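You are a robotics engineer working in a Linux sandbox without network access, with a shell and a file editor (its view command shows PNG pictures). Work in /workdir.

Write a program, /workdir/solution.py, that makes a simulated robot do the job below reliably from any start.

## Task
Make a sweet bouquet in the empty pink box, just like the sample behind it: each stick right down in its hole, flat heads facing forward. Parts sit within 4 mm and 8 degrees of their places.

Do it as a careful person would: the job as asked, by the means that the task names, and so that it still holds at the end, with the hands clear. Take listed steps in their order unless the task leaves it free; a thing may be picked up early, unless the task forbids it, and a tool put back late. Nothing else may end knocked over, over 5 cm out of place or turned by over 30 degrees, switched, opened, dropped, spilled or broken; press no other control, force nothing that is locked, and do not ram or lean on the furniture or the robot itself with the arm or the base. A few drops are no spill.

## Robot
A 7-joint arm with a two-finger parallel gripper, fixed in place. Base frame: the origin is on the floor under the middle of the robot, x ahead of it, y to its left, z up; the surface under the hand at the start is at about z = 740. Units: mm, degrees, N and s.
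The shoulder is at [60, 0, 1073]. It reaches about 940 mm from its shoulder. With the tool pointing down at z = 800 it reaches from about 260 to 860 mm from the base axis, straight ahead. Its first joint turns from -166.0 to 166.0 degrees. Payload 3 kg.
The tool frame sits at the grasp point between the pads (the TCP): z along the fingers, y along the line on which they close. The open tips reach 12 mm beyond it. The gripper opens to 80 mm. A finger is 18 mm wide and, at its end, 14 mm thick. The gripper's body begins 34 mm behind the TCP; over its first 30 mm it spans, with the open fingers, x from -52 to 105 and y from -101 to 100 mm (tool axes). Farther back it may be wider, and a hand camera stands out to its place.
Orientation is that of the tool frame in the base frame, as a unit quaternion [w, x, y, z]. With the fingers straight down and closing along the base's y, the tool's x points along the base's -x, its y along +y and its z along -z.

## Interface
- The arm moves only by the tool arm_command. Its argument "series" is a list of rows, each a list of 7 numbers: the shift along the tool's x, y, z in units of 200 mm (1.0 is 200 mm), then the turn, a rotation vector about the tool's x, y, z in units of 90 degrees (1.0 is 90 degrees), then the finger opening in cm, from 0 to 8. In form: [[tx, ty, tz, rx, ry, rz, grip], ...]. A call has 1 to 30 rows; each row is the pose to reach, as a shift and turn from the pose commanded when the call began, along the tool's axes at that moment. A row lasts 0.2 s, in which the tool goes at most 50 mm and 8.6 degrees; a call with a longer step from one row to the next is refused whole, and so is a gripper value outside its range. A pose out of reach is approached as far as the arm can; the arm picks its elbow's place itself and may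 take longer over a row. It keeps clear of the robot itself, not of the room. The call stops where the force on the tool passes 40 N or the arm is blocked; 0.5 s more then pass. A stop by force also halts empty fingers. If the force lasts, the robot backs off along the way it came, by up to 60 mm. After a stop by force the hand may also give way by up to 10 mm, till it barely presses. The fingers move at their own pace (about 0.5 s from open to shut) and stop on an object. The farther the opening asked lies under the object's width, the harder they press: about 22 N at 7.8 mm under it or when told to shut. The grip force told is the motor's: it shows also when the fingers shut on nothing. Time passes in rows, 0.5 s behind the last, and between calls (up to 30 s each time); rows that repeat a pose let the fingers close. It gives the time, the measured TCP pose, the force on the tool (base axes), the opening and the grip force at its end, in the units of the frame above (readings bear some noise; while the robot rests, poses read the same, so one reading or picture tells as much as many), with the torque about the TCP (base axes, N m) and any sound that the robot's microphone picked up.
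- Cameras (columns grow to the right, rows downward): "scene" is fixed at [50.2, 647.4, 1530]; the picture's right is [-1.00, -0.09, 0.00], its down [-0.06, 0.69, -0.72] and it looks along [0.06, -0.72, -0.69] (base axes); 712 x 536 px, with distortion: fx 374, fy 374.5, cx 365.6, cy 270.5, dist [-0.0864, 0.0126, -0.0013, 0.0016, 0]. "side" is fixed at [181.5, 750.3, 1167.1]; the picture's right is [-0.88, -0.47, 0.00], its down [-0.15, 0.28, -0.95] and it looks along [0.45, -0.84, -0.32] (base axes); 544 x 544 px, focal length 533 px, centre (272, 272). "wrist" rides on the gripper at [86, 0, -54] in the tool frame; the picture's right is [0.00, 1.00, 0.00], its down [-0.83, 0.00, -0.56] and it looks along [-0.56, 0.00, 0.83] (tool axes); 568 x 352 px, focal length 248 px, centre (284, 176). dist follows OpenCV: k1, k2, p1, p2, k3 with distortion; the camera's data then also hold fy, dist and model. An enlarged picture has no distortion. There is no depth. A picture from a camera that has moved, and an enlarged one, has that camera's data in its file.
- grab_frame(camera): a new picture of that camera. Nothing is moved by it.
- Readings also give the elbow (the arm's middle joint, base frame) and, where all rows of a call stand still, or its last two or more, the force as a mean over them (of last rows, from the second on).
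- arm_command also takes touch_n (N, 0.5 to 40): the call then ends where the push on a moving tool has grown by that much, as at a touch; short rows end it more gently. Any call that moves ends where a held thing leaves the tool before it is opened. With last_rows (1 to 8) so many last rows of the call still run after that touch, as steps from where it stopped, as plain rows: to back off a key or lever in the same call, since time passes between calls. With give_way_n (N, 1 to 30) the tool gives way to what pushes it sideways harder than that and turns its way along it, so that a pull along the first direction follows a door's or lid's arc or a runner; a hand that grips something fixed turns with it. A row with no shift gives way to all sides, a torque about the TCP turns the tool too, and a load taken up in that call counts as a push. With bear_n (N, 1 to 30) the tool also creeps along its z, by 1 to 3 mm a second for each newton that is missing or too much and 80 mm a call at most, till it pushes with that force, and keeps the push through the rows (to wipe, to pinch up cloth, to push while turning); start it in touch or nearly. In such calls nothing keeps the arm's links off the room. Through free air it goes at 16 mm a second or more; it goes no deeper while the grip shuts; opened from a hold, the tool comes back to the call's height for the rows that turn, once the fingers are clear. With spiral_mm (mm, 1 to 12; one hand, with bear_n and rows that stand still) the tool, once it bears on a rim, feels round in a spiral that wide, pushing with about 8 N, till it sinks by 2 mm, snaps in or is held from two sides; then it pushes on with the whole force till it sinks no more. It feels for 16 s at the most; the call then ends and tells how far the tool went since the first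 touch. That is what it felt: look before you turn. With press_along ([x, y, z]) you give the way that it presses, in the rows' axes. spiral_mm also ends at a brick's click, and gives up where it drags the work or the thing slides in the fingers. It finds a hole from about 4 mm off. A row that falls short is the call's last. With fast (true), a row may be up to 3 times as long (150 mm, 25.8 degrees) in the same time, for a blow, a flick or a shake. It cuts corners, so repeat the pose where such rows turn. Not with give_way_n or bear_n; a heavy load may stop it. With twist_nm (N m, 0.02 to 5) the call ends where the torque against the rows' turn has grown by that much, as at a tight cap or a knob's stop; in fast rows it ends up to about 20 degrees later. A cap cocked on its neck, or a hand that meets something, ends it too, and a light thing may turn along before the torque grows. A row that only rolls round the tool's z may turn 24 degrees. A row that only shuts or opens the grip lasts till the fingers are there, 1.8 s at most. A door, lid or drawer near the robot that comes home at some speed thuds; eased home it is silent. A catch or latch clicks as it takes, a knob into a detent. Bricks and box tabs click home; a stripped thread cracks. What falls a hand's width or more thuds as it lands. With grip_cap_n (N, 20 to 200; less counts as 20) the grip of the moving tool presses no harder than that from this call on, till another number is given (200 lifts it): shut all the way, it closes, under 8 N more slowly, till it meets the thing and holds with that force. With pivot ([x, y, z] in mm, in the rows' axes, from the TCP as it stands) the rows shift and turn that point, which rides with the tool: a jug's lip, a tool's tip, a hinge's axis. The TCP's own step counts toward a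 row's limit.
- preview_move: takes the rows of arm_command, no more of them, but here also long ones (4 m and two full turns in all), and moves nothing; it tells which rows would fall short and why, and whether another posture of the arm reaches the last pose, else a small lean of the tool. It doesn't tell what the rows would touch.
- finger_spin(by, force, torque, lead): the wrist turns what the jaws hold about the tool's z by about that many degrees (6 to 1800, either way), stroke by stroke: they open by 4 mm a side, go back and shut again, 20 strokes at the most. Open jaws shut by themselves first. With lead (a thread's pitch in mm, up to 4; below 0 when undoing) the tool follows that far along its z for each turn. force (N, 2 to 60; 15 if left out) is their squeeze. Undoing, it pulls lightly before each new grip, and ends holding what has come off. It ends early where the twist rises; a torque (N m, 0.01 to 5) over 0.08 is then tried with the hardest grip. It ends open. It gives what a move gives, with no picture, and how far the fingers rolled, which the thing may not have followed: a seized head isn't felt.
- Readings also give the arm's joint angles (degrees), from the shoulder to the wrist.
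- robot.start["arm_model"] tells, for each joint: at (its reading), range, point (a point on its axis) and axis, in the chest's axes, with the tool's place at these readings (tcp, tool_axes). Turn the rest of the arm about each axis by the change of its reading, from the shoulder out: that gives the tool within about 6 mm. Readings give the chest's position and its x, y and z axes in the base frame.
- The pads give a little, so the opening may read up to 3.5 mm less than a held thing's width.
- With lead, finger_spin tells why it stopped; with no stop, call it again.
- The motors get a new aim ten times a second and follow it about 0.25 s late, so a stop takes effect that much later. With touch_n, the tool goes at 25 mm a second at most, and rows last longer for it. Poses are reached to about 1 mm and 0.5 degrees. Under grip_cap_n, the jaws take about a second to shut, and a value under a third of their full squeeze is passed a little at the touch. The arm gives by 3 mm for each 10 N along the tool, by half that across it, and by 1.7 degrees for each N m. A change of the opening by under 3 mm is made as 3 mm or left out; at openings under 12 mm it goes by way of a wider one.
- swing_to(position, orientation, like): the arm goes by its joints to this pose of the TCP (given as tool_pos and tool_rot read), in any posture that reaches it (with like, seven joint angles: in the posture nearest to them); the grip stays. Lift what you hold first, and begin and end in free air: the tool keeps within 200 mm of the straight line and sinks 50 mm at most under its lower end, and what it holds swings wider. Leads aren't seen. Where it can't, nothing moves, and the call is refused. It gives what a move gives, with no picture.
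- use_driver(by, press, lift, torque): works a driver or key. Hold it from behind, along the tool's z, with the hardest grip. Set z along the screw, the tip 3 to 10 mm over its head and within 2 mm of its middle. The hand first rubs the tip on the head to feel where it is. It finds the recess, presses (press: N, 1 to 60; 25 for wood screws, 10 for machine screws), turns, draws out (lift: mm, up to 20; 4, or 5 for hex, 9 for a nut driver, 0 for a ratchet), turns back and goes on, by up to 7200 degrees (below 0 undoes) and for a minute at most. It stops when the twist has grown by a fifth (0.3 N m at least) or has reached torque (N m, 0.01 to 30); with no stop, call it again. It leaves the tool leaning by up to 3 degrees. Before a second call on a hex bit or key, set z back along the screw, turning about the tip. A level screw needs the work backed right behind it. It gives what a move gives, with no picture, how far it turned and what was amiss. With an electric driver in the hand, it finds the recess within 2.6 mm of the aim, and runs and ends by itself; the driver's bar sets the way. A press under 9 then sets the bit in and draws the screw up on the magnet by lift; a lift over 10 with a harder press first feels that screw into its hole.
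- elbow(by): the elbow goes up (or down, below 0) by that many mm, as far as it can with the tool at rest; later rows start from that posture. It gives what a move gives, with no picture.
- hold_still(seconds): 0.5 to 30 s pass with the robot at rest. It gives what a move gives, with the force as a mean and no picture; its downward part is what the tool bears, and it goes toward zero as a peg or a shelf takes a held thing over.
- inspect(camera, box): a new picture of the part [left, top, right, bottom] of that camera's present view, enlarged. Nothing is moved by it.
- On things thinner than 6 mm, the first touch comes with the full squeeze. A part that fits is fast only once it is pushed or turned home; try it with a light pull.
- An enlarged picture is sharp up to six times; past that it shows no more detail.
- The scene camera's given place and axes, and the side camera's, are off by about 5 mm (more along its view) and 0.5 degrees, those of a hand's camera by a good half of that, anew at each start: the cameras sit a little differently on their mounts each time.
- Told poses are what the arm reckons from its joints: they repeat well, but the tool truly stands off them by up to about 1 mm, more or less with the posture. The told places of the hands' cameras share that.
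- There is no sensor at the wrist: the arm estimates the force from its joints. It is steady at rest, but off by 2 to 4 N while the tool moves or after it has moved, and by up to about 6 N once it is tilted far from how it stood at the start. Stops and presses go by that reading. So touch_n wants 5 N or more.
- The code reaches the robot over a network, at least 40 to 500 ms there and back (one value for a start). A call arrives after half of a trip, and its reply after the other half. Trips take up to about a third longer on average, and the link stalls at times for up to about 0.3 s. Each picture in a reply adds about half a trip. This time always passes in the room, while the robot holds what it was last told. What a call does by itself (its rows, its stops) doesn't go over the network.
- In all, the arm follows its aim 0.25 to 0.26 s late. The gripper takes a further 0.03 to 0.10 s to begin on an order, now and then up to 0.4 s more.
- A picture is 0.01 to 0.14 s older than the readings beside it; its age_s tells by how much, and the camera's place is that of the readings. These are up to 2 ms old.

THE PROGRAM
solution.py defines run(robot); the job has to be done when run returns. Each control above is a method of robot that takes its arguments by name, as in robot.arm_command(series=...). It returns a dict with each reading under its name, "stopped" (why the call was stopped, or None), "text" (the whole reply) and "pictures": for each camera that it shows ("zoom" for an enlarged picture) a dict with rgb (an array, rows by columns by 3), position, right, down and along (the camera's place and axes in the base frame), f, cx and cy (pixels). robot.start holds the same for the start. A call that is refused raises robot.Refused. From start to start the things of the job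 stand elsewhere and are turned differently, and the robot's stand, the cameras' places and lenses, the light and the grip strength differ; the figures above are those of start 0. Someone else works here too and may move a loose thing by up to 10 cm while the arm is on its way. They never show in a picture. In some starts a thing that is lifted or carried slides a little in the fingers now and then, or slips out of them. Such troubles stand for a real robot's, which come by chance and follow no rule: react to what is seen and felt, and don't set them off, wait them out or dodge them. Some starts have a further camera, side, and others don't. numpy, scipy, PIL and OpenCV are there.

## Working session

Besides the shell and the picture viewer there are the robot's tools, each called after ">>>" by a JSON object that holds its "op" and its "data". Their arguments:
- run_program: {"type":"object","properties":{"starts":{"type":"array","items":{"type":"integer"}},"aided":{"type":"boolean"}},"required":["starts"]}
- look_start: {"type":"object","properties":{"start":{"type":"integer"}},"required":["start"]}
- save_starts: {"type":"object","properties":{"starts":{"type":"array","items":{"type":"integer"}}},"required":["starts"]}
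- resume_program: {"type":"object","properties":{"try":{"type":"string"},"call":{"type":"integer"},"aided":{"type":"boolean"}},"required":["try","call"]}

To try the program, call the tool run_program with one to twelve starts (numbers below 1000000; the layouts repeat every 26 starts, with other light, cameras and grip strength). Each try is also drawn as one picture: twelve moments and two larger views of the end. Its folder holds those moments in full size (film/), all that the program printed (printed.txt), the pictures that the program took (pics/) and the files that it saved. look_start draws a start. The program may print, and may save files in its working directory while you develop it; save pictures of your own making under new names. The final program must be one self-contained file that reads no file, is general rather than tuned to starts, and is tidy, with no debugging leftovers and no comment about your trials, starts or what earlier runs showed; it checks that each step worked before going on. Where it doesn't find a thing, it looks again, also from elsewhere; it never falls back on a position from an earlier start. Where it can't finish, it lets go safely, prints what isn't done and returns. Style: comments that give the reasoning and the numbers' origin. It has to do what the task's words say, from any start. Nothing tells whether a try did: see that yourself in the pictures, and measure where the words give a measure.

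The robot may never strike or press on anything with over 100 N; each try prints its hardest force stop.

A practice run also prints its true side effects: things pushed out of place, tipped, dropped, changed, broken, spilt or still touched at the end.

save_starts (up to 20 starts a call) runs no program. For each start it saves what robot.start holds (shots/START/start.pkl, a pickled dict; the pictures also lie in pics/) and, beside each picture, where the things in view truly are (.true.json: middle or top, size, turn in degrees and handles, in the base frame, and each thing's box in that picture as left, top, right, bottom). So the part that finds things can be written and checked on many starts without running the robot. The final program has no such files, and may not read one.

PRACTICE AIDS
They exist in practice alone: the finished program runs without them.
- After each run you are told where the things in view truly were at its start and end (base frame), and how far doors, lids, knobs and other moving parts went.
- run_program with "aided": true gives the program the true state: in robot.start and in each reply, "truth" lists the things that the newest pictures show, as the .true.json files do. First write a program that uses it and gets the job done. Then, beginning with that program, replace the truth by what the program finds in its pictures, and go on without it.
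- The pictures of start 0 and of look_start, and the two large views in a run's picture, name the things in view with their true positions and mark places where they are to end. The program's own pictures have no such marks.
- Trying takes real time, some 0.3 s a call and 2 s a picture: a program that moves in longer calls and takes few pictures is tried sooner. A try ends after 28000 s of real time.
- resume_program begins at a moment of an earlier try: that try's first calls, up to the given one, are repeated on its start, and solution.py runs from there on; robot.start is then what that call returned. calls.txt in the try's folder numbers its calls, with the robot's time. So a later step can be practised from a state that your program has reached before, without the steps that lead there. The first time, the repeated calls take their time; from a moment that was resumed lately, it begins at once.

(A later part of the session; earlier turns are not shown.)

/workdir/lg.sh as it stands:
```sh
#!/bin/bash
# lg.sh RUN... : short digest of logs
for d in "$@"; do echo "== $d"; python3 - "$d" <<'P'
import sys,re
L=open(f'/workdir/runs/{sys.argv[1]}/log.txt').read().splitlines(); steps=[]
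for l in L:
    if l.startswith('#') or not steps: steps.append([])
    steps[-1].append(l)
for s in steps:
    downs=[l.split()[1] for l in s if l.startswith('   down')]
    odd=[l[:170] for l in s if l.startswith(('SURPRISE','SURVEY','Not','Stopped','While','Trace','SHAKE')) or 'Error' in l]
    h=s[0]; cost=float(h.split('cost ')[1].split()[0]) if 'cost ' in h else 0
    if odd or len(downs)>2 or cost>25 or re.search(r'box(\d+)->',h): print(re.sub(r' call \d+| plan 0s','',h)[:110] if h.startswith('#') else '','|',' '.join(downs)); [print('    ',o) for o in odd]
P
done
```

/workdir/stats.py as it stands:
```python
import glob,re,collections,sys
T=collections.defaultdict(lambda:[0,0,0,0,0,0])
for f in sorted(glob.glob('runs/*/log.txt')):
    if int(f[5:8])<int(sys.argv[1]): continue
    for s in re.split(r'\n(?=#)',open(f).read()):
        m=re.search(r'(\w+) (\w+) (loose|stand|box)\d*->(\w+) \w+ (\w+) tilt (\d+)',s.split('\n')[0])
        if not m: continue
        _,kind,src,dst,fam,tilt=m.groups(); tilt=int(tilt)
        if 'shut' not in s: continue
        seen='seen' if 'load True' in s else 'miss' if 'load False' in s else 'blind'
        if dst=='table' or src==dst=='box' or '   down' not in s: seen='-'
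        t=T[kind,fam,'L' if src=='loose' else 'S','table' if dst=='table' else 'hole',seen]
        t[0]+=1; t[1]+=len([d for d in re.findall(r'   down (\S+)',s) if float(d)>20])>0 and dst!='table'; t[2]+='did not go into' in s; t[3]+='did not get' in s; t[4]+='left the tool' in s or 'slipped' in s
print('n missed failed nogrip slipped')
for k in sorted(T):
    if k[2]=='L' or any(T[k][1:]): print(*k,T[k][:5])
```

>>> {"op": "run_program", "data": {"starts": [172,173,174,175,176,178], "aided": true}}

```text
start 172: the program ran to its end; ended at 1295 s after 610 calls; force stops 0; side effects: none; picture: runs/041_start172/film.png
truly, at the start (base frame, mm): bouquet box middle [554.0, -103.0, 762.0], turned 149.0 degrees; ball lollipop middle [531.0, 266.0, 785.0], turned -88.0 degrees; ball lollipop middle [535.0, 118.0, 785.0], turned -88.0 degrees; swirl lollipop middle [614.0, 405.0, 746.0], turned 138.0 degrees; bow pick middle [594.0, 194.0, 774.0], turned -88.0 degrees; swirl lollipop middle [597.0, 120.0, 806.0], turned -88.0 degrees; toffee pick middle [653.0, 268.0, 831.0], turned -88.0 degrees; star pick middle [655.0, 194.0, 828.0], turned -88.0 degrees; toffee pick middle [656.0, 122.0, 831.0], turned -88.0 degrees; ball lollipop middle [543.0, -253.0, 785.0], turned -91.0 degrees; ball lollipop middle [542.0, -327.0, 785.0], turned -91.0 degrees; ball lollipop middle [403.0, -387.0, 753.0], turned 128.0 degrees; swirl lollipop middle [606.0, -254.0, 806.0], turned -91.0 degrees; swirl lollipop middle [576.0, -503.0, 746.0], turned 150.0 degrees; star pick middle [666.0, -256.0, 828.0], turned -91.0 degrees; toffee pick middle [663.0, -403.0, 831.0], turned -91.0 degrees
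truly, at the end (base frame, mm): bouquet box middle [554.0, -103.0, 762.0], turned 149.0 degrees; ball lollipop middle [597.0, -110.0, 793.0], turned 46.0 degrees; ball lollipop middle [495.0, -48.0, 792.0], turned 54.0 degrees; swirl lollipop middle [567.0, -128.0, 815.0], turned 149.0 degrees; bow pick middle [578.0, -62.0, 783.0], turned -32.0 degrees; swirl lollipop middle [604.0, -152.0, 813.0], turned -31.0 degrees; toffee pick middle [527.0, -140.0, 840.0], turned -31.0 degrees; star pick middle [450.0, -95.0, 833.0], turned 149.0 degrees; toffee pick middle [488.0, -117.0, 839.0], turned -31.0 degrees; ball lollipop middle [561.0, -89.0, 794.0], turned -3.0 degrees; ball lollipop middle [630.0, -130.0, 792.0], turned 70.0 degrees; ball lollipop middle [528.0, -69.0, 793.0], turned 155.0 degrees; swirl lollipop middle [488.0, -81.0, 813.0], turned -31.0 degrees; swirl lollipop middle [526.0, -103.0, 815.0], turned 149.0 degrees; star pick middle [609.0, -191.0, 833.0], turned -31.0 degrees; toffee pick middle [571.0, -168.0, 839.0], turned -32.0 degrees
t 1473 MB 482 pics 154 steps 28 surprises 5 unfilled [] TRUE worst [4. 3. 1.] ['12:4.0/0'] The bouquet is made: 15 sweets stand as in the sample.

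start 173: the program ran to its end; ended at 1024 s after 481 calls; force stops 0; side effects: none; picture: runs/041_start173/film.png
truly, at the start (base frame, mm): bouquet box middle [538.0, 408.0, 762.0], turned 58.0 degrees; ball lollipop middle [259.0, 644.0, 785.0], turned -46.0 degrees; ball lollipop middle [363.0, 539.0, 785.0], turned -46.0 degrees; swirl lollipop middle [304.0, 686.0, 806.0], turned -46.0 degrees; bow pick middle [356.0, 635.0, 774.0], turned -46.0 degrees; swirl lollipop middle [499.0, 621.0, 746.0], turned 46.0 degrees; toffee pick middle [349.0, 729.0, 831.0], turned -46.0 degrees; star pick middle [400.0, 676.0, 828.0], turned -46.0 degrees; toffee pick middle [450.0, 623.0, 831.0], turned -46.0 degrees; ball lollipop middle [637.0, 272.0, 785.0], turned -45.0 degrees; ball lollipop middle [689.0, 219.0, 785.0], turned -45.0 degrees; ball lollipop middle [760.0, 82.0, 753.0], turned 174.0 degrees; swirl lollipop middle [682.0, 317.0, 806.0], turned -45.0 degrees; swirl lollipop middle [786.0, 212.0, 806.0], turned -45.0 degrees; star pick middle [725.0, 358.0, 828.0], turned -45.0 degrees; toffee pick middle [828.0, 254.0, 831.0], turned -45.0 degrees
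truly, at the end (base frame, mm): bouquet box middle [538.0, 408.0, 762.0], turned 58.0 degrees; ball lollipop middle [573.0, 434.0, 793.0], turned -154.0 degrees; ball lollipop middle [510.0, 333.0, 792.0], turned -125.0 degrees; swirl lollipop middle [511.0, 396.0, 815.0], turned -123.0 degrees; bow pick middle [579.0, 383.0, 783.0], turned -122.0 degrees; swirl lollipop middle [488.0, 359.0, 813.0], turned 58.0 degrees; toffee pick middle [501.0, 436.0, 840.0], turned -123.0 degrees; star pick middle [449.0, 355.0, 833.0], turned -122.0 degrees; toffee pick middle [472.0, 392.0, 839.0], turned -122.0 degrees; ball lollipop middle [553.0, 400.0, 794.0], turned 79.0 degrees; ball lollipop middle [593.0, 466.0, 792.0], turned 62.0 degrees; ball lollipop middle [530.0, 365.0, 793.0], turned 168.0 degrees; swirl lollipop middle [561.0, 474.0, 813.0], turned -122.0 degrees; swirl lollipop middle [538.0, 437.0, 815.0], turned 58.0 degrees; star pick middle [547.0, 512.0, 833.0], turned -122.0 degrees; toffee pick middle [524.0, 475.0, 839.0], turned 58.0 degrees
t 1247 MB 458 pics 120 steps 24 surprises 0 unfilled [] TRUE worst [3.9 4.  1. ] [] The bouquet is made: 15 sweets stand as in the sample.

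start 174: the program ran to its end; ended at 1040 s after 470 calls; force stops 0; side effects: none; picture: runs/041_start174/film.png
truly, at the start (base frame, mm): bouquet box middle [626.0, -42.0, 762.0], turned 141.0 degrees; ball lollipop middle [532.0, 304.0, 785.0], turned -80.0 degrees; ball lollipop middle [557.0, 158.0, 785.0], turned -80.0 degrees; swirl lollipop middle [592.0, 314.0, 806.0], turned -80.0 degrees; bow pick middle [606.0, 242.0, 774.0], turned -80.0 degrees; swirl lollipop middle [620.0, 169.0, 806.0], turned -80.0 degrees; toffee pick middle [653.0, 324.0, 831.0], turned -80.0 degrees; star pick middle [665.0, 251.0, 828.0], turned -80.0 degrees; toffee pick middle [678.0, 179.0, 831.0], turned -80.0 degrees; ball lollipop middle [554.0, -205.0, 785.0], turned -91.0 degrees; ball lollipop middle [374.0, -312.0, 758.0], turned 17.0 degrees; ball lollipop middle [507.0, -388.0, 753.0], turned -169.0 degrees; swirl lollipop middle [617.0, -206.0, 806.0], turned -91.0 degrees; swirl lollipop middle [615.0, -354.0, 806.0], turned -91.0 degrees; star pick middle [677.0, -208.0, 828.0], turned -91.0 degrees; toffee pick middle [681.0, -403.0, 783.0], turned -148.0 degrees
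truly, at the end (base frame, mm): bouquet box middle [626.0, -42.0, 762.0], turned 141.0 degrees; ball lollipop middle [668.0, -55.0, 793.0], turned -39.0 degrees; ball lollipop middle [574.0, 19.0, 792.0], turned -134.0 degrees; swirl lollipop middle [636.0, -70.0, 815.0], turned -38.0 degrees; bow pick middle [656.0, -4.0, 783.0], turned -38.0 degrees; swirl lollipop middle [563.0, -13.0, 813.0], turned -39.0 degrees; toffee pick middle [635.0, -110.0, 839.0], turned -39.0 degrees; star pick middle [525.0, -22.0, 833.0], turned 142.0 degrees; toffee pick middle [594.0, -77.0, 840.0], turned -39.0 degrees; ball lollipop middle [635.0, -30.0, 794.0], turned -5.0 degrees; ball lollipop middle [698.0, -79.0, 792.0], turned 86.0 degrees; ball lollipop middle [605.0, -5.0, 793.0], turned -117.0 degrees; swirl lollipop middle [670.0, -97.0, 813.0], turned 142.0 degrees; swirl lollipop middle [597.0, -40.0, 815.0], turned 142.0 degrees; star pick middle [670.0, -136.0, 833.0], turned 142.0 degrees; toffee pick middle [559.0, -48.0, 839.0], turned 141.0 degrees
t 1303 MB 489 pics 121 steps 23 surprises 0 unfilled [] TRUE worst [3.3 4.  1. ] [] The bouquet is made: 15 sweets stand as in the sample.

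start 175: the program ran to its end; ended at 1596 s after 665 calls; force stops 0; side effects: none; picture: runs/041_start175/film.png
truly, at the start (base frame, mm): bouquet box middle [650.0, -74.0, 762.0], turned 86.0 degrees; ball lollipop middle [538.0, 289.0, 785.0], turned -87.0 degrees; ball lollipop middle [546.0, 140.0, 785.0], turned -87.0 degrees; swirl lollipop middle [600.0, 290.0, 806.0], turned -87.0 degrees; bow pick middle [604.0, 217.0, 774.0], turned -87.0 degrees; swirl lollipop middle [657.0, 111.0, 782.0], turned 155.0 degrees; toffee pick middle [661.0, 293.0, 831.0], turned -87.0 degrees; star pick middle [664.0, 218.0, 828.0], turned -87.0 degrees; toffee pick middle [727.0, 162.0, 747.0], turned -3.0 degrees; ball lollipop middle [542.0, -258.0, 785.0], turned -90.0 degrees; ball lollipop middle [488.0, -308.0, 753.0], turned 148.0 degrees; ball lollipop middle [431.0, -406.0, 753.0], turned -121.0 degrees; swirl lollipop middle [604.0, -258.0, 806.0], turned -90.0 degrees; swirl lollipop middle [763.0, -334.0, 746.0], turned -22.0 degrees; star pick middle [665.0, -259.0, 828.0], turned -90.0 degrees; toffee pick middle [711.0, -440.0, 747.0], turned 129.0 degrees
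truly, at the end (base frame, mm): bouquet box middle [650.0, -74.0, 762.0], turned 86.0 degrees; ball lollipop middle [669.0, -35.0, 793.0], turned 178.0 degrees; ball lollipop middle [672.0, 4.0, 792.0], turned 102.0 degrees; swirl lollipop middle [636.0, -48.0, 815.0], turned -94.0 degrees; bow pick middle [697.0, -76.0, 783.0], turned -94.0 degrees; swirl lollipop middle [638.0, -5.0, 813.0], turned 86.0 degrees; toffee pick middle [599.0, -119.0, 839.0], turned 86.0 degrees; star pick middle [610.0, 22.0, 833.0], turned 86.0 degrees; toffee pick middle [604.0, -68.0, 840.0], turned -94.0 degrees; ball lollipop middle [666.0, -74.0, 794.0], turned -102.0 degrees; ball lollipop middle [660.0, -154.0, 792.0], turned -75.0 degrees; ball lollipop middle [663.0, -115.0, 793.0], turned 102.0 degrees; swirl lollipop middle [629.0, -140.0, 813.0], turned -94.0 degrees; swirl lollipop middle [632.0, -97.0, 815.0], turned -94.0 degrees; star pick middle [598.0, -163.0, 833.0], turned -94.0 degrees; toffee pick middle [607.0, -22.0, 839.0], turned 86.0 degrees
t 1876 MB 526 pics 162 steps 32 surprises 1 unfilled [] TRUE worst [2.9 3.  0. ] [] The bouquet is made: 15 sweets stand as in the sample.

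start 176: the program ran to its end; ended at 1111 s after 512 calls; force stops 0; side effects: none; picture: runs/041_start176/film.png
truly, at the start (base frame, mm): bouquet box middle [500.0, 413.0, 762.0], turned 119.0 degrees; ball lollipop middle [253.0, 640.0, 785.0], turned -38.0 degrees; ball lollipop middle [370.0, 549.0, 785.0], turned -38.0 degrees; swirl lollipop middle [292.0, 688.0, 806.0], turned -38.0 degrees; bow pick middle [350.0, 643.0, 774.0], turned -38.0 degrees; swirl lollipop middle [409.0, 598.0, 806.0], turned -38.0 degrees; toffee pick middle [330.0, 736.0, 831.0], turned -38.0 degrees; star pick middle [389.0, 690.0, 828.0], turned -38.0 degrees; toffee pick middle [506.0, 698.0, 747.0], turned 63.0 degrees; ball lollipop middle [635.0, 278.0, 785.0], turned -47.0 degrees; ball lollipop middle [795.0, 91.0, 753.0], turned -120.0 degrees; ball lollipop middle [736.0, 170.0, 785.0], turned -47.0 degrees; swirl lollipop middle [681.0, 321.0, 806.0], turned -47.0 degrees; swirl lollipop middle [782.0, 214.0, 806.0], turned -47.0 degrees; star pick middle [725.0, 361.0, 828.0], turned -47.0 degrees; toffee pick middle [825.0, 254.0, 831.0], turned -47.0 degrees
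truly, at the end (base frame, mm): bouquet box middle [500.0, 414.0, 762.0], turned 119.0 degrees; ball lollipop middle [495.0, 457.0, 793.0], turned 95.0 degrees; ball lollipop middle [553.0, 353.0, 792.0], turned 29.0 degrees; swirl lollipop middle [499.0, 385.0, 815.0], turned -61.0 degrees; bow pick middle [542.0, 438.0, 783.0], turned -61.0 degrees; swirl lollipop middle [520.0, 347.0, 813.0], turned -61.0 degrees; toffee pick middle [483.0, 348.0, 839.0], turned -61.0 degrees; star pick middle [414.0, 471.0, 833.0], turned -61.0 degrees; toffee pick middle [436.0, 433.0, 839.0], turned -61.0 degrees; ball lollipop middle [514.0, 423.0, 794.0], turned 150.0 degrees; ball lollipop middle [476.0, 490.0, 792.0], turned -103.0 degrees; ball lollipop middle [534.0, 387.0, 793.0], turned 95.0 degrees; swirl lollipop middle [453.0, 465.0, 813.0], turned -61.0 degrees; swirl lollipop middle [475.0, 427.0, 815.0], turned 119.0 degrees; star pick middle [505.0, 310.0, 833.0], turned -60.0 degrees; toffee pick middle [459.0, 392.0, 840.0], turned -61.0 degrees
t 1356 MB 473 pics 130 steps 25 surprises 0 unfilled [] TRUE worst [2.9 4.  1. ] [] The bouquet is made: 15 sweets stand as in the sample.

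start 178: the program ran to its end; ended at 1217 s after 559 calls; force stops 0; side effects: none; picture: runs/041_start178/film.png
truly, at the start (base frame, mm): bouquet box middle [589.0, -137.0, 762.0], turned 165.0 degrees; ball lollipop middle [570.0, 238.0, 785.0], turned -98.0 degrees; ball lollipop middle [551.0, 91.0, 785.0], turned -98.0 degrees; swirl lollipop middle [631.0, 229.0, 806.0], turned -98.0 degrees; bow pick middle [622.0, 156.0, 774.0], turned -98.0 degrees; swirl lollipop middle [612.0, 83.0, 806.0], turned -98.0 degrees; toffee pick middle [692.0, 220.0, 831.0], turned -98.0 degrees; star pick middle [682.0, 147.0, 828.0], turned -98.0 degrees; toffee pick middle [671.0, 75.0, 831.0], turned -98.0 degrees; ball lollipop middle [544.0, -308.0, 785.0], turned -90.0 degrees; ball lollipop middle [499.0, -378.0, 753.0], turned 178.0 degrees; ball lollipop middle [495.0, -452.0, 753.0], turned 11.0 degrees; swirl lollipop middle [604.0, -308.0, 806.0], turned -90.0 degrees; swirl lollipop middle [604.0, -456.0, 806.0], turned -90.0 degrees; star pick middle [666.0, -309.0, 828.0], turned -90.0 degrees; toffee pick middle [696.0, -513.0, 747.0], turned 87.0 degrees
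truly, at the end (base frame, mm): bouquet box middle [589.0, -137.0, 762.0], turned 165.0 degrees; ball lollipop middle [554.0, -111.0, 793.0], turned 46.0 degrees; ball lollipop middle [669.0, -142.0, 792.0], turned 167.0 degrees; swirl lollipop middle [562.0, -145.0, 815.0], turned 165.0 degrees; bow pick middle [601.0, -90.0, 783.0], turned -15.0 degrees; swirl lollipop middle [650.0, -170.0, 813.0], turned 165.0 degrees; toffee pick middle [574.0, -180.0, 840.0], turned 165.0 degrees; star pick middle [488.0, -158.0, 833.0], turned 165.0 degrees; toffee pick middle [624.0, -195.0, 839.0], turned 165.0 degrees; ball lollipop middle [592.0, -122.0, 794.0], turned -15.0 degrees; ball lollipop middle [517.0, -101.0, 792.0], turned 116.0 degrees; ball lollipop middle [632.0, -131.0, 793.0], turned -176.0 degrees; swirl lollipop middle [519.0, -134.0, 813.0], turned -15.0 degrees; swirl lollipop middle [608.0, -158.0, 815.0], turned -15.0 degrees; star pick middle [666.0, -205.0, 833.0], turned -15.0 degrees; toffee pick middle [530.0, -169.0, 839.0], turned 165.0 degrees
t 1399 MB 480 pics 134 steps 27 surprises 0 unfilled [] TRUE worst [3.8 4.  0. ] [] The bouquet is made: 15 sweets stand as in the sample.
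```

```bash
cd /workdir; ./lg.sh 041_start172 041_start175 | cut -c1-170; grep "TRUE 12\|check 12" runs/041*/log.txt; python3 stats.py 39 | tail -40
```

```text
== 041_start172
 | 
     SURVEY None pics 0 30 287 s lacking [] ['pink swirl [ 596. -468.  747.] q0.86', 'yellow ball [ 422. -371.  754.] q0.76', 'pink swirl [641. 435. 747.] q0.69']
#4 pic 46 plan 3s yellow ball loose->stand 8 ball tilt 90 lean 4,90 cost 12.7 | 27.0 27.0 32.2 28.5
     SURPRISE a yellow ball did not go into its hole
     SURVEY [530.8 266.5 811. ] pics 51 54 24 s lacking [] ['pink swirl [ 596. -468.  747.] q0.86', 'pink swirl [641. 434. 747.] q0.69']
#6 pic 56 plan 3s yellow ball loose->stand 7 ball tilt 75 lean 15,75 cost 15.1 | 
     SURPRISE a yellow ball is no longer where it was
     SURVEY [398.6 463.6 754.1] pics 57 62 51 s lacking [] ['pink swirl [ 596. -468.  747.] q0.86', 'pink swirl [642. 435. 747.] q0.69', 'yellow ball [447. 383. 754.] q0.
#10 pic 77 blue swirl box9->box 9 face tilt 0 lean 14,12 cost 0.0 | -0.4
#12 pic 82 blue swirl box6->box 6 face tilt 0 lean 14,12 cost 0.0 | -0.1
#13 pic 83 plan 6s pink swirl loose->stand 8 edge tilt 80 lean 10,80 cost 15.9 | 27.0 26.9 -2.4 -10.3
     SURPRISE a pink swirl did not go into its hole
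     SURVEY [ 544.2 -253.6  846.5] pics 88 91 29 s lacking [] ['pink swirl [ 595. -469.  747.] q0.86']
#14 pic 91 plan 1s pink swirl loose->table None edge tilt 80 lean 10,10 cost 25.6 | 
     SURPRISE the arm was stopped on its way (stopped in row 2: the held thing left the tool; the commanded pose is now the measured one)
     SURVEY [ 340.7 -379.9  810.1] pics 91 96 26 s lacking [] ['pink swirl [ 595. -468.  747.] q0.86', 'pink swirl [ 319. -405.  747.] q0.81']
#15 pic 99 plan 4s pink swirl loose->box 7 edge tilt 56 lean 40,58 cost 12.9 | 
     SURPRISE a pink swirl did not come up (stopped in row 6: the held thing left the tool; the commanded pose is now the measured one)
     SURVEY [ 319.4 -405.1  746.5] pics 100 105 27 s lacking [] ['pink swirl [ 595. -468.  747.] q0.86', 'pink swirl [ 337. -425.  747.] q0.93']
#17 pic 112 pink swirl box7->box 7 face tilt 0 lean 6,4 cost 0.0 | -0.2
== 041_start175
 | 
     SURVEY None pics 0 34 344 s lacking [] ['blue swirl [674. 148. 782.] q0.88', 'pink swirl [ 779. -297.  746.] q0.82', 'yellow ball [ 410. -393.  753.] q0.73', 'red ba
#6 pic 57 plan 16s red ball loose->stand 0 ball tilt 90 lean 9,90 cost 22.0 | 29.9 30.0 30.1
     SURPRISE a red ball slipped in or out of the fingers
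     SURVEY [539.8 288.  810.1] pics 62 65 22 s lacking [] ['blue swirl [674. 148. 782.] q0.88', 'pink swirl [ 778. -295.  746.] q0.82', 'orange toffee [729. 218. 747.] q
#10 pic 80 plan 11s orange toffee DRAG [-28.  10.] lean 20 cost 36.4 | 
#11 pic 83 plan 11s orange toffee DRAG [10. 17.] lean 10 cost 28.3 | 
#12 pic 86 plan 11s orange toffee DRAG [10. 17.] lean 10 cost 28.9 | 
#13 pic 89 plan 8s orange toffee DRAG [  21. -118.] lean 0 cost 66.1 | 
#14 pic 92 plan 16s pink swirl DRAG [-30.   0.] lean 0 cost 28.7 | 
#15 pic 95 plan 17s orange toffee loose->stand 6 long tilt 90 lean 10,90 cost 36.4 | -1.0
#18 pic 107 pink swirl box8->box 8 face tilt 0 lean 6,4 cost 0.0 | -0.5
#21 pic 115 plan 5s pink swirl loose->stand 2 edge tilt 60 lean 27,60 cost 19.4 | 28.8 28.5 31.5 31.5 31.4 1.5
#28 pic 152 plan 4s orange toffee loose->stand 4 edge tilt 80 lean 10,80 cost 30.9 | -1.3
runs/041_start172/log.txt:   check 12 68.3 [ 2.5 -2.2 -0.1] 1.3
runs/041_start172/log.txt:   check 12 72.5 [ 2.7 -2.4 -0.1] 1.0
runs/041_start172/log.txt:   TRUE 12 orange toffee [ 3.8 -1.4  0. ] tilt 3.0 yaw 0.0
runs/041_start173/log.txt:   check 12 63.3 [ 2.3 -1.6  0.1] 0.3
runs/041_start173/log.txt:   check 12 61.7 [ 2.7 -1.7  0.1] -0.6
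runs/041_start173/log.txt:   TRUE 12 orange toffee [ 3.8 -0.8  0. ] tilt 3.0 yaw -1.0
runs/041_start174/log.txt:   check 12 59.2 [2.1 0.  0. ] 1.5
runs/041_start174/log.txt:   check 12 60.8 [2.2 0.1 0.1] 0.9
runs/041_start174/log.txt:   TRUE 12 orange toffee [3.2 0.3 0. ] tilt 3.0 yaw 0.0
runs/041_start175/log.txt:   check 12 70.8 [ 0.  -2.1  0. ] -0.6
runs/041_start175/log.txt:   TRUE 12 orange toffee [ 2.8 -0.7  0. ] tilt 2.0 yaw 0.0
runs/041_start176/log.txt:   check 12 67.5 [-0.8 -1.  -0.2] 0.1
runs/041_start176/log.txt:   TRUE 12 orange toffee [ 0.9 -0.5  0. ] tilt 1.0 yaw 0.0
runs/041_start178/log.txt:   check 12 59.2 [ 2.8 -2.8 -0.4] -0.1
runs/041_start178/log.txt:   check 12 46.7 [ 3.8 -3.1 -0.6] -1.4
runs/041_start178/log.txt:   check 12 57.5 [ 1.9 -2.2 -0. ] -2.3
runs/041_start178/log.txt:   TRUE 12 orange toffee [ 3.4 -1.6  0. ] tilt 3.0 yaw 0.0
n missed failed nogrip slipped
ball ball L hole - [1, 0, 0, 0, 1]
ball ball L hole miss [19, 3, 1, 0, 1]
ball ball L hole seen [3, 0, 0, 0, 0]
ball ball L table - [8, 0, 0, 0, 0]
ball ball S hole seen [87, 1, 0, 0, 0]
ball stick L table - [2, 0, 0, 0, 0]
bow edge S hole - [1, 0, 0, 0, 1]
bow edge S hole seen [15, 1, 0, 0, 0]
star face S hole seen [45, 1, 0, 0, 0]
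swirl edge L hole - [2, 0, 0, 0, 2]
swirl edge L hole blind [4, 1, 0, 0, 0]
swirl edge L hole miss [7, 1, 2, 0, 0]
swirl edge L hole seen [8, 0, 0, 0, 0]
swirl edge L table - [2, 0, 0, 0, 0]
swirl face L hole - [1, 0, 0, 0, 1]
swirl face L hole seen [1, 0, 0, 0, 0]
swirl face L table - [1, 0, 0, 0, 0]
swirl face S hole - [28, 0, 0, 0, 1]
swirl face S hole seen [43, 1, 0, 0, 0]
swirl stick L hole - [1, 0, 0, 1, 0]
swirl stick L table - [1, 0, 0, 0, 0]
toffee edge L hole blind [2, 0, 0, 0, 0]
toffee edge L hole miss [3, 0, 0, 0, 0]
toffee edge L hole seen [4, 1, 0, 0, 0]
toffee edge L table - [2, 0, 0, 0, 0]
toffee face S hole - [6, 0, 0, 0, 1]
toffee long L hole seen [10, 0, 0, 0, 0]
toffee stick L hole blind [1, 0, 0, 0, 0]
toffee stick L hole seen [1, 0, 0, 0, 0]
toffee stick L table - [1, 0, 0, 0, 0]
```

```bash
cd /workdir && ls && cat fin.sh mk.sh && wc -l src/*.py
```

```text
__pycache__
base.py
calls.py
col.py
dev.py
e1.py
ed.py
evalfit.py
exp_drag.py
exp_mn.py
exp_pre.py
exp_survey.py
exp_track.py
exp_work.py
fin.sh
gm.py
handview.py
he14.npy
inh2.py
inhand.py
lg.sh
lib.py
lib0.py
meas1.py
meas2.py
mem.py
mk.sh
mkkeys.py
mont.py
mos.py
mv.py
mv2.py
mv3.py
near.py
pa.sh
pics
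plansim.py
prof.py
ps2.py
psall.sh
pv.py
resurvey.py
runs
rv.py
shots
solution.py
src
st.py
start0
stats.py
stops.py
t.py
t0.py
t1.py
tab.py
tight.py
v
why.py
why2.py
why3.py
#!/bin/bash
# final build: src without the DEV lines
cd /workdir; python3 - <<'P'
import glob,re
s=''.join(l for f in sorted(glob.glob('src/*.py')) for l in open(f) if '# DEV' not in l)
open('solution.py','w').write(re.sub(r'\n{4,}','\n\n\n',s))
P
python3 -m py_compile solution.py && wc -l solution.py; grep -n "log(\|describe(" solution.py | grep -v "np.log("; python3 -m pyflakes solution.py 2>/dev/null
#!/bin/bash
# mk.sh [MODE] : dev build; MODE = None | "'pre'" | "('017_start1',123)"
cd /workdir; (cat src/*.py exp_work.py; echo "MODE=${1:-None}") > solution.py; python3 -m py_compile solution.py && wc -l solution.py
   105 src/a_geom.py
   178 src/b_arm.py
   184 src/c_things.py
   180 src/d_view.py
   216 src/e_find.py
   288 src/f_sweets.py
   208 src/g_room.py
   382 src/h_scene.py
   656 src/i_plan.py
   370 src/j_work.py
    24 src/k_run.py
  2791 total
```

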